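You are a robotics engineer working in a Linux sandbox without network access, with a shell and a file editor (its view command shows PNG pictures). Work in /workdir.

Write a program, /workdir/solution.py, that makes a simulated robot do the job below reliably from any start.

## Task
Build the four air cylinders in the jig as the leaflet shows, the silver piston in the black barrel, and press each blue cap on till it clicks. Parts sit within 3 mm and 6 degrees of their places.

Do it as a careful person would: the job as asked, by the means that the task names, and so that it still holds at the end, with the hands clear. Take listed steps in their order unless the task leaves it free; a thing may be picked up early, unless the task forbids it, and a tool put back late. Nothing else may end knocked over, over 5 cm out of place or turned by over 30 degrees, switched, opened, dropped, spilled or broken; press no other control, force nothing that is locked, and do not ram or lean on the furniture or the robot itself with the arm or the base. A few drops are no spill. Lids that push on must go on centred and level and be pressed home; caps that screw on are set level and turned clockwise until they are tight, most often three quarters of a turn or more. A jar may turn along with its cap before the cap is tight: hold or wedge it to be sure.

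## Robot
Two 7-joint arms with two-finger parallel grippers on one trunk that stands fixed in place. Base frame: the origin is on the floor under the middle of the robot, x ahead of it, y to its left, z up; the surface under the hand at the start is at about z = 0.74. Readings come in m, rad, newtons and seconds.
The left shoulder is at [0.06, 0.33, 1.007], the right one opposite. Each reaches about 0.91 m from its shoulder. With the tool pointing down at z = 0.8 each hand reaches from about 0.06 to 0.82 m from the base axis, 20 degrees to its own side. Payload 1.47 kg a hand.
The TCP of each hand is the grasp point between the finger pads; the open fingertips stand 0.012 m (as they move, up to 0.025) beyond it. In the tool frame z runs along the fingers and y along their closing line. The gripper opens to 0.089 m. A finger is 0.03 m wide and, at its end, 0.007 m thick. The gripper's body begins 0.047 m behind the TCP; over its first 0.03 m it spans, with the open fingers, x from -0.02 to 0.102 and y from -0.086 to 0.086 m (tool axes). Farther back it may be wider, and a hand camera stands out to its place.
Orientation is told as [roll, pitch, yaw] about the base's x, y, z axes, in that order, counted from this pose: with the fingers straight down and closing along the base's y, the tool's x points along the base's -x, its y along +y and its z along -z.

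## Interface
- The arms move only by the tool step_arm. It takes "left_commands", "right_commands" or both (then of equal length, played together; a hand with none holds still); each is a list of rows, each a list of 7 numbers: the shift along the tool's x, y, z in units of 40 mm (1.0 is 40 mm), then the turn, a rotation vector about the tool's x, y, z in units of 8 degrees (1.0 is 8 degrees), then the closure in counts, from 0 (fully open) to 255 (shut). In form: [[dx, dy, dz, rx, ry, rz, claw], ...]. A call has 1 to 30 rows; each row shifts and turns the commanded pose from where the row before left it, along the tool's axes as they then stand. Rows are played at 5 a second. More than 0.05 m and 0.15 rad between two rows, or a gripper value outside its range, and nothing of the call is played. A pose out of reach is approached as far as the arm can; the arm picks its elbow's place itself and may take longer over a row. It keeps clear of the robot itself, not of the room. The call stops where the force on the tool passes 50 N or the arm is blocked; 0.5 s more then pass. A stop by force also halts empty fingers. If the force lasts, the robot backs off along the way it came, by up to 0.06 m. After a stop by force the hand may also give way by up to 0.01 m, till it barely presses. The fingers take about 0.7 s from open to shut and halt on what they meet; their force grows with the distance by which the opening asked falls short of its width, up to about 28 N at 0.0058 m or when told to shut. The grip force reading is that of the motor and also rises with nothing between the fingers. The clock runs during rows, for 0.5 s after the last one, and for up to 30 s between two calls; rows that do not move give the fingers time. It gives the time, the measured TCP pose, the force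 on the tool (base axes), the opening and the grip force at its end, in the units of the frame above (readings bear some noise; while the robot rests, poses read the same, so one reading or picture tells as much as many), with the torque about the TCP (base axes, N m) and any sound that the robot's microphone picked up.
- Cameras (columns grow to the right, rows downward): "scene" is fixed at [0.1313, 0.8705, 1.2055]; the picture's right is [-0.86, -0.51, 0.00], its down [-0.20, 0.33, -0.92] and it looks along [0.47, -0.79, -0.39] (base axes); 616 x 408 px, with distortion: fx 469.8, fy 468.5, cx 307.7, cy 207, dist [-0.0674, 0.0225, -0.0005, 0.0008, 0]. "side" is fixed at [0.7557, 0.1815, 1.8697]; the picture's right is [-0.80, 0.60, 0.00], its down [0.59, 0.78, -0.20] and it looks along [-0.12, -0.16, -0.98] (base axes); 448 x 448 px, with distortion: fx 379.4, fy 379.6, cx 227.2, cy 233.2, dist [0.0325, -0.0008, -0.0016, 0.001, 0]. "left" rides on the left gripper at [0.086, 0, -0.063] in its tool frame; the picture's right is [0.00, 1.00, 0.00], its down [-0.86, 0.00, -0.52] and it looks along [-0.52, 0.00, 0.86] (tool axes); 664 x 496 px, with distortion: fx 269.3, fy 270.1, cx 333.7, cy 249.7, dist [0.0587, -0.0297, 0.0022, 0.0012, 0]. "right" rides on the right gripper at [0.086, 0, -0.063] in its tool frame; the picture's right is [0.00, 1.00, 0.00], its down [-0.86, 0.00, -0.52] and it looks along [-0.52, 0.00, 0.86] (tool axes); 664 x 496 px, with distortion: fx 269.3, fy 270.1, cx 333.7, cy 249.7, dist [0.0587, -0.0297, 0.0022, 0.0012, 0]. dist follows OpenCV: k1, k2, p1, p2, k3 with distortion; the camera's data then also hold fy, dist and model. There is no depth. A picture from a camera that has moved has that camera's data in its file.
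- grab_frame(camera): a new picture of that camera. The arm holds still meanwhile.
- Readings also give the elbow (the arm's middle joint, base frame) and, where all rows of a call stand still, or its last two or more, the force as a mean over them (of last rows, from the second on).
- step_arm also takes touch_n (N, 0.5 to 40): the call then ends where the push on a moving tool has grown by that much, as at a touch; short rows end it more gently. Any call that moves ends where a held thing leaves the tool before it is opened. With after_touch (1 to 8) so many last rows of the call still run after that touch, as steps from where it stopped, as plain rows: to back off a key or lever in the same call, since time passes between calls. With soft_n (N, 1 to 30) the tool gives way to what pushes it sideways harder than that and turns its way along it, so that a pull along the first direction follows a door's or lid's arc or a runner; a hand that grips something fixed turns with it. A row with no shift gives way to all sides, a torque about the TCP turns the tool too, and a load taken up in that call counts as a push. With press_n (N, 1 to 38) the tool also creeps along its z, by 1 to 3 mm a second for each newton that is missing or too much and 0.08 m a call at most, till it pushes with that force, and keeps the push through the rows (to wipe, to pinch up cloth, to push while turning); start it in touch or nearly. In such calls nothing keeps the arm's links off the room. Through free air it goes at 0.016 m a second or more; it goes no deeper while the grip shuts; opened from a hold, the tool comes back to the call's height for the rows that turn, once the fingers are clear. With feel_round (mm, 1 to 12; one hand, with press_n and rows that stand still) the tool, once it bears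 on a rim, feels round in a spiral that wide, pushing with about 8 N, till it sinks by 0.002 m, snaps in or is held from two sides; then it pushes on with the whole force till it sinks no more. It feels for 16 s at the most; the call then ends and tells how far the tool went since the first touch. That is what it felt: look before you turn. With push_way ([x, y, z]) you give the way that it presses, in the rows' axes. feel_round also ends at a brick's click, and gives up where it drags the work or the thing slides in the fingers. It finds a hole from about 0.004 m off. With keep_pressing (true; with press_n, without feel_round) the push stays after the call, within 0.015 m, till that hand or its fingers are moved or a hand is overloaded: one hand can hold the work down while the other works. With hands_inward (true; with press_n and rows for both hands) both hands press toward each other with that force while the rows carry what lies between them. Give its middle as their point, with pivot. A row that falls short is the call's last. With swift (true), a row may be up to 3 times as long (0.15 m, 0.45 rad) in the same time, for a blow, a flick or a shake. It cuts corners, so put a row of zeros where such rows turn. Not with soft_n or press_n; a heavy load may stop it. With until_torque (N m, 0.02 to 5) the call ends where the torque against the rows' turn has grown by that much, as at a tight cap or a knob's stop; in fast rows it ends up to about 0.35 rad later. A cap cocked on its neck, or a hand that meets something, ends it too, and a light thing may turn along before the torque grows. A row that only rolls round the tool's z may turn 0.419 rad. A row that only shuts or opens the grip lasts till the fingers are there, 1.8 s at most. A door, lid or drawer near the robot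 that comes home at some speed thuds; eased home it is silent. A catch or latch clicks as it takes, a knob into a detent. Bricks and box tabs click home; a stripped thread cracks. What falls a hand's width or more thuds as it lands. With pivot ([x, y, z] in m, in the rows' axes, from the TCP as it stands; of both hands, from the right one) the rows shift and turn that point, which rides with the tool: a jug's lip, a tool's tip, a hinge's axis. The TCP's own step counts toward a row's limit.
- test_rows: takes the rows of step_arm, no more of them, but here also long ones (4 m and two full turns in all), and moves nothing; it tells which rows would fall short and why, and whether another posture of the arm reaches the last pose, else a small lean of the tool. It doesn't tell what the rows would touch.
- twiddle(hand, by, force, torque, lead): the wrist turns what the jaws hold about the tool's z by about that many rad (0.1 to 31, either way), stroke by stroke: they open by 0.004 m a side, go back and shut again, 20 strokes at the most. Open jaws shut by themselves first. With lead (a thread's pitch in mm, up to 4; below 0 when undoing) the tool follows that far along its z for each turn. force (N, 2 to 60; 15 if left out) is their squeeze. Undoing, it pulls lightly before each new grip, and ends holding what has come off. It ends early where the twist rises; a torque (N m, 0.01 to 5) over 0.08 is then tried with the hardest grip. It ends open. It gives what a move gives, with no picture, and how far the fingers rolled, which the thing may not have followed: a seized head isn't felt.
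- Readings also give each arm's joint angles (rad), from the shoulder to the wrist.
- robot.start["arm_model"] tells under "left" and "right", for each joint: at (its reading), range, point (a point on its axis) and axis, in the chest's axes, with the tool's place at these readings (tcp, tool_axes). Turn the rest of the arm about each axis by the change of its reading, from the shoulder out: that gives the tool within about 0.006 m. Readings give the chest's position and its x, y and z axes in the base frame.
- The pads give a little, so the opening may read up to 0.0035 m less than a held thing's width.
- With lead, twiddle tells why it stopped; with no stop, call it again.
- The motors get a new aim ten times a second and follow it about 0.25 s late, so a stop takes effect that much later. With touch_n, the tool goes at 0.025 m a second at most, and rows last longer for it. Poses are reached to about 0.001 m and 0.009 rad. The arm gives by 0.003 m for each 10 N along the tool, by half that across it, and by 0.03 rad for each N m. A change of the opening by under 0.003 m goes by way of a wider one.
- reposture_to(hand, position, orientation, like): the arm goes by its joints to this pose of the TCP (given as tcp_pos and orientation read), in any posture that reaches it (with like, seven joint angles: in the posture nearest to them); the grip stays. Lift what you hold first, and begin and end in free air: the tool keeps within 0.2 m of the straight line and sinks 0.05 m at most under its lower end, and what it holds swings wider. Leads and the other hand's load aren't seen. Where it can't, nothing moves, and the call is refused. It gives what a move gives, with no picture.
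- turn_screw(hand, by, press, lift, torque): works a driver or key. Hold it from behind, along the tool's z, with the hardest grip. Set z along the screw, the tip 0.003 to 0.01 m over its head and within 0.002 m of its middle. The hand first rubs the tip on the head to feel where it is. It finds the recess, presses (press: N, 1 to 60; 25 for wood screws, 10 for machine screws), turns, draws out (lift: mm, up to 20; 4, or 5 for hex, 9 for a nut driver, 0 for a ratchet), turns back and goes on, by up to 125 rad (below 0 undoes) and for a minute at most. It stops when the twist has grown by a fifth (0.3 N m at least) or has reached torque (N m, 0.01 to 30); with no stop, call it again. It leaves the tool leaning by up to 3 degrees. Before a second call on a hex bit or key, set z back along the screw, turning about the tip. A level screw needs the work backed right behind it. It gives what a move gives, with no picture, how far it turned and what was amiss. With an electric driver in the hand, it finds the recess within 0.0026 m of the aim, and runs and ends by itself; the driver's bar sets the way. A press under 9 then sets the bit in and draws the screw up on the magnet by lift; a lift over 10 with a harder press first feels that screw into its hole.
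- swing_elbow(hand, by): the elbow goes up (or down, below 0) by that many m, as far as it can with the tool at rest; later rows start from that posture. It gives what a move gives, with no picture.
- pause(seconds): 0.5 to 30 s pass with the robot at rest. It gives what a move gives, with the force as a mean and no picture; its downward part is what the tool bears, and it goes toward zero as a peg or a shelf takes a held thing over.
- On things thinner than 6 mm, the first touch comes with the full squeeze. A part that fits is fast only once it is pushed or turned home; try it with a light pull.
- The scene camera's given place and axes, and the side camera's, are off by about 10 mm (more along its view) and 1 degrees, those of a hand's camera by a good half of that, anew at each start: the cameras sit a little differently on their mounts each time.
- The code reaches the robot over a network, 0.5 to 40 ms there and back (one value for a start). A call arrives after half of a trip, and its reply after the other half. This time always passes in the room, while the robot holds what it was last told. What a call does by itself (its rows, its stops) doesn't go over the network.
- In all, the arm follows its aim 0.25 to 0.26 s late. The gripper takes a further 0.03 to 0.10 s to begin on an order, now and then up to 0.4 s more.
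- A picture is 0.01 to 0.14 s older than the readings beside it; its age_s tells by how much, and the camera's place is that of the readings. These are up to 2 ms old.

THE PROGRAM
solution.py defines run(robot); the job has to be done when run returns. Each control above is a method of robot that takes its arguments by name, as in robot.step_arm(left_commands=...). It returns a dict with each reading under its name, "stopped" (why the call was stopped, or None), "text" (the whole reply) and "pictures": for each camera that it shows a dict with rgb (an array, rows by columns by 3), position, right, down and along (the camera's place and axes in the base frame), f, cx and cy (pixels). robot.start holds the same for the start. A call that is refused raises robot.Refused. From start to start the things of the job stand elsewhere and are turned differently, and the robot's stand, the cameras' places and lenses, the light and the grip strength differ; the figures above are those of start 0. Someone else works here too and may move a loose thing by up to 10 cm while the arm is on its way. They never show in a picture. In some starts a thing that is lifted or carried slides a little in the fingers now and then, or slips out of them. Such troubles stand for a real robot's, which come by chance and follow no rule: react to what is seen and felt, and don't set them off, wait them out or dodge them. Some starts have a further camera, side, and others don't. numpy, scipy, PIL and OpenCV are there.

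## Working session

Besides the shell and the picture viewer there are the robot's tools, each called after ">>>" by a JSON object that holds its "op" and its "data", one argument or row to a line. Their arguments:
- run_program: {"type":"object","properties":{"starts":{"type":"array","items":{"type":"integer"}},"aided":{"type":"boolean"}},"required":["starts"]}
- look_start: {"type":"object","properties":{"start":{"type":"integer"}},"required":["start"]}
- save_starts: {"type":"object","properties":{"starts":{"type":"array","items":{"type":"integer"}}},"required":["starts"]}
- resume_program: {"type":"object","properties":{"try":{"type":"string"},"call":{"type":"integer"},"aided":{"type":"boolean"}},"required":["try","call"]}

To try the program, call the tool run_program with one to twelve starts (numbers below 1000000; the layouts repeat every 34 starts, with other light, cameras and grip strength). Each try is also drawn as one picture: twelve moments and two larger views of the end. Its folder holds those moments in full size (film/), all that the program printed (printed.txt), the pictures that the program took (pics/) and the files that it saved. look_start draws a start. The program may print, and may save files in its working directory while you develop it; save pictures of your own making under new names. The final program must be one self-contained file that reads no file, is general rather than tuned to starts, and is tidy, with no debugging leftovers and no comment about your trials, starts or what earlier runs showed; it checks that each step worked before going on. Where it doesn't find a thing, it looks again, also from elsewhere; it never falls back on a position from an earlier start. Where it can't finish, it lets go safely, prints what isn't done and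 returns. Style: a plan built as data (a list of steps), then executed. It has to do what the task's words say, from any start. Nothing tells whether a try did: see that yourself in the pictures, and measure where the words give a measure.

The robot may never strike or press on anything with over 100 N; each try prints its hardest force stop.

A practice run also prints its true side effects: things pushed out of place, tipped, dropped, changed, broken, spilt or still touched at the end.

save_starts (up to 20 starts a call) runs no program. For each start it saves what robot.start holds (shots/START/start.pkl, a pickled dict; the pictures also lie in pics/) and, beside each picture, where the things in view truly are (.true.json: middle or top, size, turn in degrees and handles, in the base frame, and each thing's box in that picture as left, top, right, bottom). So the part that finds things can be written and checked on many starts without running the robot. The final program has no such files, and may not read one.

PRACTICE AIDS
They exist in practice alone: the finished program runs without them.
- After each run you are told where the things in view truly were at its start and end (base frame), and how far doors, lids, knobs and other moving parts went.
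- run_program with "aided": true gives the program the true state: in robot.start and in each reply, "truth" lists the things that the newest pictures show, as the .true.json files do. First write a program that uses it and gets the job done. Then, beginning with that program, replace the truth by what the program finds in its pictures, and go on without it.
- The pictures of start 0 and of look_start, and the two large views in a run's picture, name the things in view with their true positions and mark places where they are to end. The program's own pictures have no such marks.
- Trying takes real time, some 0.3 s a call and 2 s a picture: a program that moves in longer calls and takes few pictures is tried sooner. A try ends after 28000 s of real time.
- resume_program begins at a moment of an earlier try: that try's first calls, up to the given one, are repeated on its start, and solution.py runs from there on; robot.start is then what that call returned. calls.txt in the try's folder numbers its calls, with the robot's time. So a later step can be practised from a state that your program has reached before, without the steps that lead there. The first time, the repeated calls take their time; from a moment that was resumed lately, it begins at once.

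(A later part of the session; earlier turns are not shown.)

>>> {"op": "run_program", "data": {
  "starts": [54,56,57,58,59,62,63,64]
}}

```text
start 54: the program ran to its end; ended at 806 s after 433 calls; force stops 0; side effects: none; picture: runs/013_start54/film.png
truly, at the start (base frame, m): cylinder barrel middle [0.708, 0.014, 0.757], turned -92.0 degrees; piston rod middle [0.403, -0.09, 0.764], turned -119.0 degrees; return spring middle [0.662, 0.103, 0.75], turned -148.0 degrees; cylinder barrel middle [0.707, -0.075, 0.757], turned -104.0 degrees; piston rod middle [0.75, 0.103, 0.764], turned -166.0 degrees; return spring middle [0.696, -0.485, 0.75], turned 50.0 degrees; cylinder barrel middle [0.448, 0.004, 0.757], turned 58.0 degrees; piston rod middle [0.652, -0.018, 0.764], turned 73.0 degrees; return spring middle [0.757, 0.302, 0.75], turned 75.0 degrees; cylinder barrel middle [0.718, -0.202, 0.757], turned 120.0 degrees; piston rod middle [0.684, 0.203, 0.768], turned -127.0 degrees; return spring middle [0.396, -0.506, 0.75], turned 95.0 degrees; end cap middle [0.377, 0.221, 0.746], turned 8.0 degrees; end cap middle [0.573, -0.276, 0.75], turned 175.0 degrees; end cap middle [0.551, 0.364, 0.75], turned -19.0 degrees; end cap middle [0.642, -0.529, 0.746], turned -18.0 degrees
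truly, at the end (base frame, m): cylinder barrel middle [0.569, 0.049, 0.769], turned 162.0 degrees; piston rod middle [0.569, -0.017, 0.781], turned -121.0 degrees; return spring middle [0.568, 0.05, 0.773], turned -160.0 degrees; cylinder barrel middle [0.569, -0.017, 0.769], turned -90.0 degrees; piston rod middle [0.569, -0.149, 0.781], turned -91.0 degrees; return spring middle [0.569, -0.149, 0.773], turned 88.0 degrees; cylinder barrel middle [0.568, -0.083, 0.769], turned 43.0 degrees; piston rod middle [0.569, -0.083, 0.781], turned 74.0 degrees; cylinder barrel middle [0.569, -0.149, 0.769], turned 45.0 degrees; piston rod middle [0.568, 0.05, 0.781], turned -142.0 degrees; end cap middle [0.569, 0.049, 0.79], turned -7.0 degrees; end cap middle [0.569, -0.017, 0.79], turned 175.0 degrees; end cap middle [0.569, -0.149, 0.79], turned -18.0 degrees; end cap middle [0.569, -0.083, 0.79], turned 28.0 degrees; kitting tray middle [0.618, -0.36, 0.746], turned -90.0 degrees; kitting tray middle [0.606, 0.276, 0.746], turned -88.0 degrees
All four cylinders are built.

start 56: the program ran to its end; ended at 698 s after 394 calls; force stops 0; side effects: none; picture: runs/013_start56/film.png
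truly, at the start (base frame, m): cylinder barrel middle [0.736, -0.158, 0.757], turned 100.0 degrees; piston rod middle [0.665, -0.406, 0.768], turned -43.0 degrees; return spring middle [0.74, 0.122, 0.754], turned 127.0 degrees; cylinder barrel middle [0.655, -0.237, 0.757], turned -171.0 degrees; piston rod middle [0.745, 0.19, 0.768], turned 65.0 degrees; return spring middle [0.426, -0.347, 0.75], turned -141.0 degrees; cylinder barrel middle [0.722, 0.024, 0.757], turned -23.0 degrees; piston rod middle [0.473, -0.207, 0.764], turned 91.0 degrees; return spring middle [0.434, 0.043, 0.75], turned -171.0 degrees; cylinder barrel middle [0.646, -0.47, 0.761], turned -16.0 degrees; piston rod middle [0.562, 0.262, 0.768], turned -22.0 degrees; return spring middle [0.636, -0.041, 0.75], turned 170.0 degrees; end cap middle [0.707, -0.073, 0.746], turned -15.0 degrees; end cap middle [0.385, -0.265, 0.746], turned -176.0 degrees; end cap middle [0.662, 0.408, 0.746], turned -99.0 degrees; end cap middle [0.609, -0.399, 0.75], turned -171.0 degrees
truly, at the end (base frame, m): cylinder barrel middle [0.569, -0.001, 0.769], turned 115.0 degrees; piston rod middle [0.568, -0.066, 0.781], turned 3.0 degrees; return spring middle [0.568, -0.198, 0.773], turned 12.0 degrees; cylinder barrel middle [0.569, -0.066, 0.769], turned -124.0 degrees; piston rod middle [0.568, -0.198, 0.781], turned 20.0 degrees; return spring middle [0.569, -0.134, 0.773], turned -114.0 degrees; cylinder barrel middle [0.568, -0.133, 0.769], turned -53.0 degrees; piston rod middle [0.569, -0.134, 0.781], turned 105.0 degrees; cylinder barrel middle [0.568, -0.198, 0.769], turned 29.0 degrees; piston rod middle [0.569, -0.001, 0.781], turned -52.0 degrees; return spring middle [0.568, -0.066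, 0.773], turned -87.0 degrees; end cap middle [0.569, -0.066, 0.79], turned -1.0 degrees; end cap middle [0.569, -0.001, 0.79], turned -162.0 degrees; end cap middle [0.568, -0.198, 0.79], turned -173.0 degrees; end cap middle [0.568, -0.133, 0.79], turned -127.0 degrees; kitting tray middle [0.625, -0.452, 0.746], turned -87.0 degrees
All four cylinders are built.

start 57: the program ran to its end; ended at 715 s after 392 calls; force stops 0; side effects: none; picture: runs/013_start57/film.png
truly, at the start (base frame, m): cylinder barrel middle [0.733, -0.172, 0.757], turned 71.0 degrees; piston rod middle [0.861, -0.417, 0.764], turned -43.0 degrees; return spring middle [0.742, -0.094, 0.75], turned 180.0 degrees; cylinder barrel middle [0.415, -0.366, 0.757], turned 150.0 degrees; piston rod middle [0.634, 0.25, 0.768], turned -171.0 degrees; return spring middle [0.669, -0.109, 0.75], turned -126.0 degrees; cylinder barrel middle [0.623, 0.131, 0.757], turned -114.0 degrees; piston rod middle [0.622, -0.373, 0.768], turned 126.0 degrees; return spring middle [0.786, 0.21, 0.75], turned 150.0 degrees; cylinder barrel middle [0.381, -0.467, 0.757], turned 48.0 degrees; piston rod middle [0.736, 0.395, 0.764], turned 173.0 degrees; return spring middle [0.696, 0.033, 0.75], turned 4.0 degrees; end cap middle [0.591, 0.303, 0.75], turned 148.0 degrees; end cap middle [0.585, -0.534, 0.746], turned 160.0 degrees; end cap middle [0.723, 0.09, 0.746], turned -176.0 degrees; end cap middle [0.792, -0.336, 0.746], turned -76.0 degrees
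truly, at the end (base frame, m): cylinder barrel middle [0.568, 0.049, 0.769], turned 87.0 degrees; piston rod middle [0.568, -0.15, 0.781], turned 92.0 degrees; return spring middle [0.567, -0.08, 0.773], turned -131.0 degrees; cylinder barrel middle [0.568, -0.018, 0.769], turned -165.0 degrees; piston rod middle [0.568, 0.048, 0.781], turned 159.0 degrees; return spring middle [0.567, 0.048, 0.773], turned -113.0 degrees; cylinder barrel middle [0.568, -0.082, 0.769], turned -129.0 degrees; piston rod middle [0.568, -0.082, 0.781], turned 157.0 degrees; return spring middle [0.567, -0.151, 0.773], turned 49.0 degrees; cylinder barrel middle [0.568, -0.15, 0.769], turned 104.0 degrees; piston rod middle [0.568, -0.018, 0.781], turned 128.0 degrees; return spring middle [0.567, -0.018, 0.773], turned -22.0 degrees; end cap middle [0.568, 0.049, 0.79], turned 118.0 degrees; end cap middle [0.568, -0.082, 0.79], turned -139.0 degrees; end cap middle [0.568, -0.018, 0.79], turned 169.0 degrees; end cap middle [0.568, -0.15, 0.79], turned -165.0 degrees
All four cylinders are built.

start 58: the program ran to its end; ended at 633 s after 370 calls; force stops 0; side effects: none; picture: runs/013_start58/film.png
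truly, at the start (base frame, m): cylinder barrel middle [0.426, -0.003, 0.757], turned -56.0 degrees; piston rod middle [0.709, -0.272, 0.768], turned 27.0 degrees; return spring middle [0.63, 0.355, 0.754], turned -25.0 degrees; cylinder barrel middle [0.418, -0.171, 0.757], turned -24.0 degrees; piston rod middle [0.91, 0.34, 0.764], turned -57.0 degrees; return spring middle [0.693, -0.078, 0.75], turned -58.0 degrees; cylinder barrel middle [0.369, 0.166, 0.757], turned 44.0 degrees; piston rod middle [0.574, -0.49, 0.764], turned 121.0 degrees; return spring middle [0.492, 0.175, 0.75], turned -93.0 degrees; cylinder barrel middle [0.735, -0.13, 0.757], turned -18.0 degrees; piston rod middle [0.417, 0.069, 0.764], turned 23.0 degrees; return spring middle [0.627, -0.077, 0.75], turned -52.0 degrees; end cap middle [0.73, 0.492, 0.746], turned 11.0 degrees; end cap middle [0.544, -0.251, 0.75], turned -106.0 degrees; end cap middle [0.675, 0.171, 0.746], turned 56.0 degrees; end cap middle [0.615, -0.34, 0.75], turned -24.0 degrees
truly, at the end (base frame, m): cylinder barrel middle [0.569, 0.099, 0.769], turned -37.0 degrees; piston rod middle [0.569, 0.033, 0.781], turned 57.0 degrees; return spring middle [0.569, -0.033, 0.773], turned -52.0 degrees; cylinder barrel middle [0.569, 0.033, 0.769], turned -8.0 degrees; piston rod middle [0.568, -0.099, 0.781], turned -147.0 degrees; return spring middle [0.57, 0.032, 0.773], turned -52.0 degrees; cylinder barrel middle [0.569, -0.033, 0.769], turned 14.0 degrees; piston rod middle [0.569, -0.032, 0.781], turned 167.0 degrees; cylinder barrel middle [0.569, -0.099, 0.769], turned -4.0 degrees; piston rod middle [0.569, 0.099, 0.781], turned 10.0 degrees; return spring middle [0.568, -0.1, 0.773], turned 41.0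 degrees; end cap middle [0.569, -0.099, 0.79], turned 26.0 degrees; end cap middle [0.569, 0.033, 0.79], turned -31.0 degrees; end cap middle [0.569, 0.099, 0.79], turned 42.0 degrees; end cap middle [0.569, -0.033, 0.79], turned 6.0 degrees; kitting tray middle [0.62, 0.343, 0.746], turned -83.0 degrees
All four cylinders are built.

start 59: the program ran to its end; ended at 862 s after 439 calls; force stops 0; side effects: none; picture: runs/013_start59/film.png
truly, at the start (base frame, m): cylinder barrel middle [0.693, 0.016, 0.757], turned -92.0 degrees; piston rod middle [0.522, -0.053, 0.764], turned -160.0 degrees; return spring middle [0.789, 0.381, 0.75], turned 143.0 degrees; cylinder barrel middle [0.666, -0.436, 0.761], turned -51.0 degrees; piston rod middle [0.483, 0.121, 0.764], turned 163.0 degrees; return spring middle [0.893, -0.252, 0.75], turned -142.0 degrees; cylinder barrel middle [0.716, 0.173, 0.761], turned -174.0 degrees; piston rod middle [0.675, -0.354, 0.768], turned -27.0 degrees; return spring middle [0.76, 0.201, 0.754], turned -91.0 degrees; cylinder barrel middle [0.756, -0.15, 0.757], turned 68.0 degrees; piston rod middle [0.515, 0.225, 0.764], turned 69.0 degrees; return spring middle [0.683, -0.515, 0.75], turned -109.0 degrees; end cap middle [0.694, 0.269, 0.75], turned -17.0 degrees; end cap middle [0.858, -0.527, 0.746], turned 167.0 degrees; end cap middle [0.601, 0.428, 0.746], turned 62.0 degrees; end cap middle [0.432, -0.34, 0.746], turned 147.0 degrees
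truly, at the end (base frame, m): cylinder barrel middle [0.618, 0.05, 0.769], turned -168.0 degrees; piston rod middle [0.619, 0.05, 0.781], turned -160.0 degrees; return spring middle [0.618, -0.149, 0.773], turned 120.0 degrees; cylinder barrel middle [0.618, -0.016, 0.769], turned -36.0 degrees; piston rod middle [0.619, -0.016, 0.781], turned 147.0 degrees; return spring middle [0.618, -0.085, 0.773], turned -54.0 degrees; cylinder barrel middle [0.618, -0.083, 0.769], turned -159.0 degrees; piston rod middle [0.618, -0.084, 0.781], turned 4.0 degrees; return spring middle [0.619, -0.017, 0.773], turned -129.0 degrees; cylinder barrel middle [0.619, -0.149, 0.769], turned 127.0 degrees; piston rod middle [0.618, -0.149, 0.781], turned 24.0 degrees; return spring middle [0.618, 0.049, 0.773], turned -56.0 degrees; end cap middle [0.618, 0.05, 0.79], turned -47.0 degrees; end cap middle [0.619, -0.148, 0.79], turned -88.0 degrees; end cap middle [0.618, -0.083, 0.79], turned 16.0 degrees; end cap middle [0.618, -0.016, 0.79], turned 177.0 degrees
All four cylinders are built.

start 62: the program ran to its end; ended at 750 s after 405 calls; force stops 0; side effects: none; picture: runs/013_start62/film.png
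truly, at the start (base frame, m): cylinder barrel middle [0.683, -0.132, 0.757], turned -57.0 degrees; piston rod middle [0.781, -0.399, 0.764], turned 103.0 degrees; return spring middle [0.706, -0.066, 0.75], turned 150.0 degrees; cylinder barrel middle [0.851, -0.325, 0.757], turned 97.0 degrees; piston rod middle [0.468, -0.014, 0.764], turned 42.0 degrees; return spring middle [0.444, -0.419, 0.75], turned -40.0 degrees; cylinder barrel middle [0.435, 0.189, 0.757], turned -10.0 degrees; piston rod middle [0.668, -0.2, 0.764], turned -91.0 degrees; return spring middle [0.781, 0.231, 0.75], turned 125.0 degrees; cylinder barrel middle [0.673, -0.525, 0.757], turned -42.0 degrees; piston rod middle [0.62, 0.293, 0.768], turned 102.0 degrees; return spring middle [0.462, -0.328, 0.75], turned -123.0 degrees; end cap middle [0.589, 0.418, 0.746], turned -139.0 degrees; end cap middle [0.618, -0.338, 0.75], turned 128.0 degrees; end cap middle [0.603, 0.181, 0.75], turned 3.0 degrees; end cap middle [0.354, -0.451, 0.746], turned 124.0 degrees
truly, at the end (base frame, m): cylinder barrel middle [0.569, 0.049, 0.769], turned -41.0 degrees; piston rod middle [0.569, -0.149, 0.781], turned -136.0 degrees; return spring middle [0.57, 0.048, 0.773], turned 159.0 degrees; cylinder barrel middle [0.569, -0.017, 0.769], turned -172.0 degrees; piston rod middle [0.569, 0.049, 0.781], turned 45.0 degrees; cylinder barrel middle [0.569, -0.083, 0.769], turned -25.0 degrees; piston rod middle [0.569, -0.084, 0.781], turned -76.0 degrees; return spring middle [0.569, -0.15, 0.773], turned -91.0 degrees; cylinder barrel middle [0.569, -0.149, 0.769], turned 62.0 degrees; piston rod middle [0.569, -0.017, 0.781], turned 71.0 degrees; end cap middle [0.569, -0.149, 0.79], turned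 -168.0 degrees; end cap middle [0.569, -0.017, 0.79], turned 159.0 degrees; end cap middle [0.569, 0.049, 0.79], turned 3.0 degrees; end cap middle [0.569, -0.083, 0.79], turned -176.0 degrees; kitting tray middle [0.618, -0.36, 0.746], turned -90.0 degrees; kitting tray middle [0.618, 0.26, 0.746], turned -90.0 degrees
All four cylinders are built.

start 63: the program ran to its end; ended at 771 s after 419 calls; force stops 0; side effects: none; picture: runs/013_start63/film.png
truly, at the start (base frame, m): cylinder barrel middle [0.455, 0.243, 0.757], turned 34.0 degrees; piston rod middle [0.778, -0.178, 0.764], turned 104.0 degrees; return spring middle [0.734, -0.053, 0.75], turned 159.0 degrees; cylinder barrel middle [0.415, -0.52, 0.757], turned -147.0 degrees; piston rod middle [0.709, 0.004, 0.764], turned -157.0 degrees; return spring middle [0.739, -0.587, 0.75], turned -65.0 degrees; cylinder barrel middle [0.504, 0.151, 0.757], turned 55.0 degrees; piston rod middle [0.5, -0.327, 0.764], turned -51.0 degrees; return spring middle [0.677, 0.111, 0.754], turned -163.0 degrees; cylinder barrel middle [0.621, -0.589, 0.757], turned -52.0 degrees; piston rod middle [0.646, 0.379, 0.764], turned 30.0 degrees; return spring middle [0.755, -0.224, 0.75], turned 48.0 degrees; end cap middle [0.705, 0.413, 0.746], turned 104.0 degrees; end cap middle [0.457, -0.152, 0.746], turned 89.0 degrees; end cap middle [0.562, 0.074, 0.746], turned 101.0 degrees; end cap middle [0.704, -0.179, 0.746], turned -84.0 degrees
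truly, at the end (base frame, m): cylinder barrel middle [0.618, -0.002, 0.769], turned 19.0 degrees; piston rod middle [0.618, -0.197, 0.781], turned 148.0 degrees; return spring middle [0.619, -0.134, 0.773], turned -170.0 degrees; cylinder barrel middle [0.618, -0.067, 0.769], turned -87.0 degrees; piston rod middle [0.618, -0.066, 0.781], turned 158.0 degrees; return spring middle [0.617, -0.197, 0.773], turned 44.0 degrees; cylinder barrel middle [0.619, -0.133, 0.769], turned 40.0 degrees; piston rod middle [0.619, -0.133, 0.781], turned -21.0 degrees; return spring middle [0.617, -0.066, 0.773], turned -163.0 degrees; cylinder barrel middle [0.618, -0.198, 0.769], turned 11.0 degrees; piston rod middle [0.618, -0.002, 0.781], turned 0.0 degrees; return spring middle [0.617, -0.003, 0.773], turned 87.0 degrees; end cap middle [0.618, -0.198, 0.79], turned 45.0 degrees; end cap middle [0.618, -0.002, 0.79], turned 104.0 degrees; end cap middle [0.619, -0.133, 0.79], turned 116.0 degrees; end cap middle [0.618, -0.067, 0.79], turned -24.0 degrees
All four cylinders are built.

start 64: the program ran to its end; ended at 778 s after 422 calls; force stops 0; side effects: none; picture: runs/013_start64/film.png
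truly, at the start (base frame, m): cylinder barrel middle [0.727, -0.125, 0.757], turned 115.0 degrees; piston rod middle [0.602, -0.412, 0.768], turned -69.0 degrees; return spring middle [0.422, 0.213, 0.75], turned 142.0 degrees; cylinder barrel middle [0.336, -0.4, 0.757], turned 159.0 degrees; piston rod middle [0.875, 0.184, 0.764], turned -61.0 degrees; return spring middle [0.765, -0.245, 0.75], turned 101.0 degrees; cylinder barrel middle [0.468, 0.432, 0.757], turned 166.0 degrees; piston rod middle [0.803, -0.336, 0.764], turned -20.0 degrees; return spring middle [0.635, 0.216, 0.754], turned 24.0 degrees; cylinder barrel middle [0.659, -0.191, 0.757], turned -63.0 degrees; piston rod middle [0.603, 0.344, 0.768], turned -55.0 degrees; return spring middle [0.435, -0.472, 0.75], turned 51.0 degrees; end cap middle [0.404, 0.087, 0.746], turned 2.0 degrees; end cap middle [0.657, -0.082, 0.746], turned -145.0 degrees; end cap middle [0.677, 0.074, 0.746], turned 103.0 degrees; end cap middle [0.775, -0.522, 0.746], turned 63.0 degrees
truly, at the end (base frame, m): cylinder barrel middle [0.569, -0.15, 0.769], turned 130.0 degrees; piston rod middle [0.568, -0.016, 0.781], turned -24.0 degrees; cylinder barrel middle [0.568, -0.016, 0.769], turned -157.0 degrees; piston rod middle [0.569, -0.15, 0.781], turned -2.0 degrees; return spring middle [0.622, -0.109, 0.748], turned 1.0 degrees; cylinder barrel middle [0.569, -0.084, 0.769], turned 123.0 degrees; piston rod middle [0.569, -0.084, 0.781], turned 131.0 degrees; return spring middle [0.568, 0.051, 0.773], turned 24.0 degrees; cylinder barrel middle [0.569, 0.049, 0.769], turned -50.0 degrees; piston rod middle [0.569, 0.05, 0.781], turned -84.0 degrees; end cap middle [0.569, -0.084, 0.79], turned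 3.0 degrees; end cap middle [0.568, -0.016, 0.79], turned -102.0 degrees; end cap middle [0.569, 0.049, 0.79], turned 87.0 degrees; end cap middle [0.775, -0.522, 0.746], turned 63.0 degrees; kitting tray middle [0.618, -0.36, 0.746], turned -90.0 degrees; kitting tray middle [0.618, 0.26, 0.746], turned -90.0 degrees
Not done: blue cap in pocket 4, as the step before it is not done
```

```bash
cd /workdir && cp -r src dev/src_v13 2>/dev/null || cp -r dev/src dev/src_v13; ls; ls dev; python3 dev/sm2.py 13 64; grep -E 'fallen|Not done|inspect' runs/013_start64/debug.txt | head -60
```

```text
__pycache__
dev
pics
runs
shots
solution.py
src
start0
base.py
build.sh
cal.pkl
e1.py
e2.py
e3.py
e4.py
e5.py
e6.py
e7.py
ed.py
jigfit.py
jigs.pkl
lib.py
rec.py
show.py
sm.py
sm2.py
snd.py
src_v10
src_v12
src_v13
src_v8
src_v9
t1.py
t10.py
t11.py
t12.py
t13.py
t14.py
t15.py
t16.py
t17.py
t18.py
t19.py
t2.py
t20.py
t21.py
t22.py
t23.py
t24.py
t25.py
t26.py
t27.py
t28.py
t29.py
t3.py
t30.py
t31.py
t32.py
t4.py
t5.py
t6.py
t7.py
t8.py
t9.py
tail.py
tail_collect.py
tail_drop.py
truth.py
v0.py
== 013_start64 
  bar1: h touched 56 [ 1.1 -0.1 17.4] <the hand met something over the red barrel> L68 h dn0.2 s1.02 
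  bar2: h dn-0.1 s0.94 
  bar3: h dn-0.1 s0.91 
  bar4: h dn0.1 s1.04 
  pis1: h dn0.1 s1.0 
  pis2: h dn-0. s0.94 
  pis3: h set(az1.,dz0.) h dn-0.1 s1.27 
  pis4: h214(t0.88,c4.6) <the black piston looks silver from near> L226 h231(t1.12,c6.1) set(az1.,dz-0.7) h dn-0.1 s0.97 
  spr1: h dn-0.6 s1.09 
  spr2: h dn-0.4 s1.09 
  spr3: h <stopped in row 20 (right hand): the held thin> L317 h dn-0.2 s0.98 
  spr4: h <stopped in row 8 (right hand): the held thing> L361 
  cap1: h dn0.2! s0.93 
  cap2: h dn0.3! s0.98 
  cap3: h dn0.3! s0.9 
  cap4: Not done: spring in pocket 4, as the part can't be gripped Not done: blue cap in pocket 4, as the step before it is not done
  inspect red barrel 1.09 1.11 [ 0.687  -0.2028  0.7573] [-0. -0.  1.]
  inspect red barrel 1.09 1.09 [ 0.687  -0.2025  0.7566] [0. 0. 1.]
  inspect red barrel 1.09 0.59 [ 0.6889 -0.2025  0.7553] [ 0.99  0.1  -0.03]
  inspect black piston 1.05 1.05 [0.8752 0.1844 0.7632] [0. 0. 1.]
  inspect black piston 1.05 0.45 [0.8882 0.1786 0.7457] [ 0.89 -0.4  -0.22]
  inspect black piston 1.05 0.43 [0.8877 0.1785 0.7464] [ 0.88 -0.42 -0.22]
  inspect silver spring 0.92 0.93 [ 0.4755 -0.2031  0.7488] [-0.    0.03  1.  ]
  inspect silver spring 0.92 0.88 [ 0.4741 -0.2031  0.7454] [0.62 0.76 0.19]
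  inspect silver spring 0.92 0.88 [ 0.4741 -0.2034  0.7447] [-0.64 -0.75 -0.17]
  inspect silver spring 0.55 0.75 [ 0.623  -0.1092  0.7461] [ 0.01 -0.99  0.1 ]
  inspect silver spring 0.55 0.75 [ 0.623  -0.1092  0.7461] [-0.01  0.99 -0.1 ]
  inspect silver spring 0.55 0.75 [ 0.623  -0.1092  0.7461] [-0.01 -0.99  0.1 ]
  inspect silver spring 0.55 0.8 [ 0.623  -0.1088  0.7456] [-0.4  -0.6   0.69]
  inspect silver spring 0.55 0.8 [ 0.623  -0.1088  0.7456] [-0.38 -0.61  0.69]
  inspect silver spring 0.55 0.8 [ 0.623  -0.1087  0.7456] [-0.41 -0.61  0.68]
Not done: spring in pocket 4, as the part can't be gripped
Not done: blue cap in pocket 4, as the step before it is not done
```

```bash
cd /workdir && ls dev/src_v13 | head -20; cat src/70_builder.py
```

```text
00_head.py
10_view.py
20_jig.py
25_leaflet.py
30_parts.py
40_bench.py
50_arm.py
60_grasp.py
65_motion.py
70_builder.py
90_run.py
# ---------------------------------------------------------------- the work

@dataclass(frozen=True)
class Step:
    """One part that goes into one pocket."""
    pocket: int
    shape: Shape
    colour: str = ""

    def __str__(self):
        return f"{self.colour} {self.shape.name} in pocket {self.pocket + 1}".strip()

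    def wants(self, part):
        return part.shape is self.shape and self.colour in ("", part.colour)


def kind_of(part):
    """A step that wants any part like this one."""
    return Step(0, part.shape, "" if part.shape is SPRING else part.colour)


CYLINDERS = (("red", PISTON, "black"), ("silver", PISTON, "black"),
             ("black", SLIM_PISTON, "silver"), ("red", PISTON, "black"))
PLAN = ([Step(pocket, BARREL, colour) for pocket, (colour, _, _) in enumerate(CYLINDERS)]
        + [Step(pocket, piston, colour) for pocket, (_, piston, colour) in enumerate(CYLINDERS)]
        + [Step(pocket, SPRING) for pocket in range(4)]
        + [Step(pocket, CAP, "blue") for pocket in range(4)])
KINDS = list(dict.fromkeys(map(kind_of, PLAN)))

# Over a pocket's floor: where a part's foot is let go, and the top of what it has to pass or enter.
SEAT = {BARREL: 0.0, PISTON: 0.005, SLIM_PISTON: 0.005, SPRING: 0.0285, CAP: 0.031}
MOUTH = {BARREL: 0.009, PISTON: 0.035, SLIM_PISTON: 0.035, SPRING: 0.053, CAP: 0.053}
# A stiff part is lowered until it is felt to rest; a spring would be squeezed and jump away.
OVERTRAVEL = {shape: 0.0 if shape is SPRING else 0.006 for shape in SHAPES}
SEEN_IN_PLACE = 0.62
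MAX_ATTEMPTS = 16
SEARCH_PLACES = lattice([-0.31, -0.14, 0.03, 0.2], span(0.48, 0.24), [0.0])


class Builder(Workplace):
    """Carries out the steps of the plan."""

    def __init__(self, robot):
        super().__init__(robot)
        self.tried = []

    def missing(self, step):
        """How many parts of the step's kind are not known, of those that the plan needs."""
        return sum(map(step.wants, PLAN)) - sum(map(step.wants, self.bench.parts()))

    def search(self, place):
        """Looks round a place for all that is missing."""
        views = self.search_near(place)
        for kind in KINDS:
            upside_down = [part for part in self.bench.loose if part.shape is kind.shape and part.axis[2] < -0.9]
            for part in upside_down:  # a flat underside glares, so the colour is inferred
                if self.missing(kind) > 0 > self.missing(kind_of(part)):
                    part.colour = kind.colour
            if self.missing(kind) > 0:
                self.bench.find_fallen(views, kind.shape, kind.colour, place)

    def hunt(self, step, start):
        """Searches the bench from a place outward; gives whether a missing part for the step turned up."""
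        before = self.missing(step)
        hints = [part.middle for part in self.bench.doubtful if step.wants(part) and not self.tried][:3]
        places = sorted(self.jig.to_base(SEARCH_PLACES), key=lambda place: flat_distance(place, start))
        for place in hints + [start] + places:
            self.search(place)
            if self.missing(step) < max(before, 1):
                break
        return self.missing(step) < before

    def ways_to_take(self, part, step):
        """Each as the part, a grasp on it, and whether that leads straight to the jig."""
        over = at_height(self.jig.pocket(step.pocket), CLEAR_HEIGHT + 0.06)
        arms = [arm for arm in self.arms if part.lean < 0.01 and arm.reaches(over, arm.usual_rot)]
        direct, moving = grasps_on(self.bench, arms, part, straight_grips(part)), []
        for cramped, good_enough in ((False, 3), (True, 7)):
            if self.tried or all(grasp.cost > good_enough for grasp in direct + moving):
                moving += grasps_on(self.bench, self.arms, part, moving_grips(part, cramped))
        return [(part, grasp, True) for grasp in direct] + [(part, grasp, False) for grasp in moving]

    def choose(self, step):
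        """The best of the ways to take a part for the step, or None."""
        def cost(way):
            part, grasp, direct = way
            in_the_way = self.jig.covers(part.middle, 0.015) and part.inspected
            return (grasp.cost + 6 * sum(map(grasp.resembles, self.tried)) + 3 * (not direct) - 30 * in_the_way
                    + 2 * flat_distance(part.base, self.jig.pocket(step.pocket)) - 20 * min(part.score, 0.8))

        parts = filter(step.wants, self.bench.loose)
        return min((way for part in parts for way in self.ways_to_take(part, step)), key=cost, default=None)

    def find_way(self, step):
        """Like choose, but looks more closely, or searches the bench, where that is needed first."""
        for _ in range(MAX_ATTEMPTS):
            choice, parts = self.choose(step), list(filter(step.wants, self.bench.loose))
            may_lean = filter(self.bench.touches_fixture, choice[:1]) if choice else parts
            unsure = [part for part in may_lean if not part.inspected]
            if unsure:
                self.search(unsure[0].middle)
            elif choice:
                return choice
            elif self.missing(step) <= 0:
                break
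            elif not self.hunt(step, self.jig.pos):
                raise GiveUp("the part can't be found")
        raise GiveUp("the part can't be gripped")

    def approach(self, part, grasp):
        """Hovers over the part and corrects its place; gives the grasp, moved along with it."""
        arm, bench = grasp.arm, self.bench
        arm.aim_opening = MAX_OPENING
        view = self.hover(arm, grasp.pos, grasp.rot)
        seen = bench.fit([view], part, 0.006)
        print(" hover", self.robot.n, arm.name, part, seen.colour, seen.rgb.round(2), round(seen.score, 2), ((seen.base - part.base) * 1000).round(1), "tilt", orientation(grasp.rot)[1].round(2), "cost", round(grasp.cost, 1))  # DBG
        if seen.score < min(0.5, 0.6 * part.score):
            raise Trouble(f"the {part} is not where it was seen")
        if seen.colour != part.colour and part.shape is not SPRING and not part.inspected:
            raise Trouble(f"the {part} looks {seen.colour} from near")
        if part.shape is BARREL and abs(part.axis[2]) < 0.7:
            other_way = seen.turned(-seen.axis)
            if bore_seen([view], other_way) > bore_seen([view], seen) + 0.015:
                bench.loose.append(replace(other_way, colour=part.colour))
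                raise Trouble(f"the {part} lies the other way round")
        bench.take_stock([view], part.base - 0.05, part.base + 0.05, count=2, least=0.8)
        grasp = replace(grasp, pos=grasp.pos + seen.base - part.base)
        part.base = seen.base
        points = bench.obstacles(part.base, target=part)
        if hand_room(points, grasp.pos, grasp.rot, grasp.opening, part.shape.grip_width) < -0.001:
            raise Trouble(f"there is no room to grip the {part}")
        return grasp

    @staticmethod
    def pick(part, grasp):
        """Grips the part; gives the view of it in the fingers."""
        arm = grasp.arm
        arm.aim_opening = grasp.opening
        arm.move(*[(at_height(grasp.pos, arm.aim_pos[2]), grasp.rot)] * 4)
        if arm.move((grasp.pos, grasp.rot), speed=0.025, touch_n=5) and arm.pos[2] > grasp.pos[2] + 0.002:
            print("  touched", arm.robot.n, ((arm.pos - grasp.pos) * 1000).round(1))  # DBG
            raise Trouble(f"the hand met something over the {part}")
        arm.grip(0.0)
        print("  gripped", ((arm.pos - grasp.pos) @ grasp.rot * 1000).round(1), arm.opening, arm.force)  # DBG
        centred = arm.rot * [1, 0, 1]  # the fingers bring the part into their middle plane
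        arm.held = replace(part, base=(part.base - arm.pos) @ centred, axis=unit(part.axis @ centred))
        if not arm.holds():
            arm.grip(grasp.opening)
            arm.held = None
            raise Trouble(f"the fingers missed the {part}")
        return arm.look()

    def way_down(self, arm):
        """The pose that stands the held part on a free spot, as nearly upright as the hand can."""
        shape, axis, options = arm.held.shape, arm.held.axis, []
        upright, opening = np.arctan2(axis[0], -axis[2]), shape.grip_width + 0.016
        tilts = {np.clip(upright, TILT_RANGE[0] - more, TILT_RANGE[1] + more / 2) for more in (0.26, 0.1, 0.0, -0.2)}
        for rank, spot in enumerate(self.bench.free_spots()[:25]):
            points = self.bench.obstacles(spot)
            one_sided = any(other.side * spot[1] < 0.02 - other.overreach for other in self.arms)
            for yaw, tilt in lattice(YAWS, list(tilts)):
                rot = tool_rot(yaw, tilt)
                pos = self.bench.resting(shape, spot, rot @ axis).base - rot @ arm.held.base
                drop = max(spot[2] + 0.0015 - hand_corners(pos, rot, opening, shape.grip_width)[:, 2].min(), 0)
                cost = 0.05 * rank + 3 * one_sided + 12 * abs(tilt - upright) + 400 * drop
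                down = Grasp(arm, pos + drop * UP, rot, opening, cost)
                options.append(rated(self.bench, down, shape.grip_width, points))
        if not any(options):
            raise Trouble(f"there is no room to set the {arm.held} down")
        return min(filter(None, options), key=lambda option: option.cost)

    def set_down(self, arm):
        """Puts the held part on a spot that both hands reach; gives it as it should stand there."""
        arm.expect_load()
        down = self.way_down(arm)
        self.hover(arm, down.pos, down.rot)
        arm.move((down.pos - OVERTRAVEL[arm.held.shape] * UP, down.rot), speed=0.025, touch_n=4)
        print("  set down", self.robot.n, ((arm.pos - down.pos) * 1000).round(1), arm.load().axis.round(2))  # DBG
        arm.expect_load()
        part = replace(arm.held, base=self.bench.resting(arm.held.shape, arm.load().middle).base, axis=UP, score=1.0)
        self.release(arm)
        return part

    @staticmethod
    def release(arm):
        arm.grip(max(arm.held.shape.grip_width, arm.opening) + 0.012)
        arm.held = None
        arm.move((raised(arm.aim_pos, arm.clear_height(arm.aim_rot)), arm.aim_rot), speed=0.1)

    def insert(self, arm, step, gripped):
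        """Lowers the held part into its place and lets go; gives False if it has to be gripped anew."""
        stack, floor, rot = self.bench.built[step.pocket], self.jig.pocket(step.pocket), arm.usual_rot
        seat = at_height(stack[:2][-1].base if stack else floor, floor[2] + SEAT[step.shape])
        pos, depth = seat - rot @ arm.held.base, MOUTH[step.shape] - SEAT[step.shape]
        view = self.hover(arm, pos, rot)
        self.robot.mark(held=(arm.load().base, arm.load().axis, SHAPES.index(step.shape)))  # DBG
        print("  in hand", self.robot.n, drift(gripped, view, arm.load()), arm.opening)  # DBG
        if step.shape is not SPRING and drift(gripped, view, arm.load()) > 1.5:
            return False
        expect_done(arm.move((pos + (depth + 0.012) * UP, rot), speed=0.06))
        for force in (7, 14):
            arm.move((pos - OVERTRAVEL[step.shape] * UP, rot), speed=0.012, touch_n=force)
            print("  down", self.robot.n, force, ((arm.load().base - seat) * 1000).round(1), arm.force, arm.sounds)  # DBG
            short = arm.pos[2] - pos[2]
            if not (arm.holds() and 0.003 < short < depth - 0.0015):
                break
        may_be_reversed = step.shape is CAP and short > 0.003 and not arm.clicked() and len(self.tried) % 2
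        if not arm.holds() or short > 0.0065 or may_be_reversed:
            return False
        self.release(arm)
        return True

    def seated(self, arm, step):
        """The step's part as it is best seen in its place."""
        stack, floor, looks = self.bench.built[step.pocket], self.jig.pocket(step.pocket), []
        for yaw in (0.0, 0.9):
            rot = turn(UP * arm.side * yaw) @ arm.usual_rot
            view = self.look_from(arm, at_height(floor - 0.035 * rot[:, 0], arm.clear_height(rot)), rot)
            if step.shape is SPRING:
                seen = replace(stack[1], score=spring_on(view, stack[1]))
            else:
                probe = Part(ROD if step.shape.name == "piston" else step.shape, floor + SEAT[step.shape] * UP, UP)
                seen = self.bench.fit([view], probe, 0.001)
            print("  seated", self.robot.n, round(seen.score, 2), seen.colour, ((seen.base - floor) * 1000).round(1))  # DBG
            score = seen.score * (step.shape is not CAP or seen.colour == "blue")
            looks.append(replace(seen, shape=step.shape, colour=step.colour, score=score))
            if score > SEEN_IN_PLACE:
                break
        return max(looks, key=lambda look: look.score)

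    def press(self, arm, cap):
        """Presses the cap with the fingertips, one on each side of the rod, until it clicks."""
        pos, rot = cap.at(CAP.height + tip_reach(0.016)), arm.usual_rot
        arm.aim_opening = 0.016
        self.hover(arm, pos, rot)
        for force in (8, 18, 30):
            arm.move((pos - 0.015 * UP, rot), speed=0.012, touch_n=force)
            print("  press", self.robot.n, force, ((arm.pos - pos) * 1000).round(1), arm.force, arm.sounds)  # DBG
            if arm.clicked():
                break
        arm.shift(0.005 * UP)
        arm.grip(0.024)
        if not arm.clicked():
            raise Trouble("no click was heard")

    def let_go(self, arm):
        """Frees a hand; what it still holds is first lowered until it rests on something."""
        if arm.opening > 0.004:
            arm.move((at_height(arm.aim_pos, TABLE), arm.aim_rot), speed=0.025, touch_n=4)
        self.release(arm)

    def attempt(self, step, part, grasp, direct):
        """Takes the part to the jig or to a better place.

        Gives where it has to be looked for now (None if that is known), and whether it was let go in its pocket.
        """
        arm, place = grasp.arm, part.middle
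        arm.sounds = ""
        self.tried.append(grasp)
        try:
            try:
                grasp = self.approach(part, grasp)
            finally:
                self.bench.loose.remove(part)
            gripped = self.pick(part, grasp)
            if direct and self.insert(arm, step, gripped):
                return self.jig.pocket(step.pocket), True
            standing = self.set_down(arm)
            if direct or part.lean > 0.01:
                return standing.middle, False
            self.bench.loose.append(standing)
            return None, False
        except Trouble as trouble:
            print(f"{step}: {trouble}")
            print("  at", self.robot.n, arm.pos, arm.opening, arm.sounds)  # DBG
            if arm.held:
                place = arm.load().middle
                self.let_go(arm)
            return place, False

    def check(self, step, arm, place, inserted):
        """Whether the step's part is in its pocket; if it is not, it is searched for."""
        seen = self.seated(arm, step) if flat_distance(place, self.jig.pocket(step.pocket)) < 0.03 else None
        if not (seen and seen.score > SEEN_IN_PLACE):
            if self.hunt(step, place) or not (inserted and seen.score > SEEN_IN_PLACE - 0.2):
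                return False
        self.bench.built[step.pocket].append(seen)
        return True

    def carry_out(self, step):
        self.tried = []
        for _ in range(MAX_ATTEMPTS):
            part, grasp, direct = patiently(self.find_way, step)
            place, inserted = self.attempt(step, part, grasp, direct)
            if place is not None and patiently(self.check, step, grasp.arm, place, inserted):
                if step.shape is CAP and not grasp.arm.clicked():
                    patiently(self.press, grasp.arm, self.bench.built[step.pocket][-1])
                return
        raise GiveUp("too many attempts failed")
```

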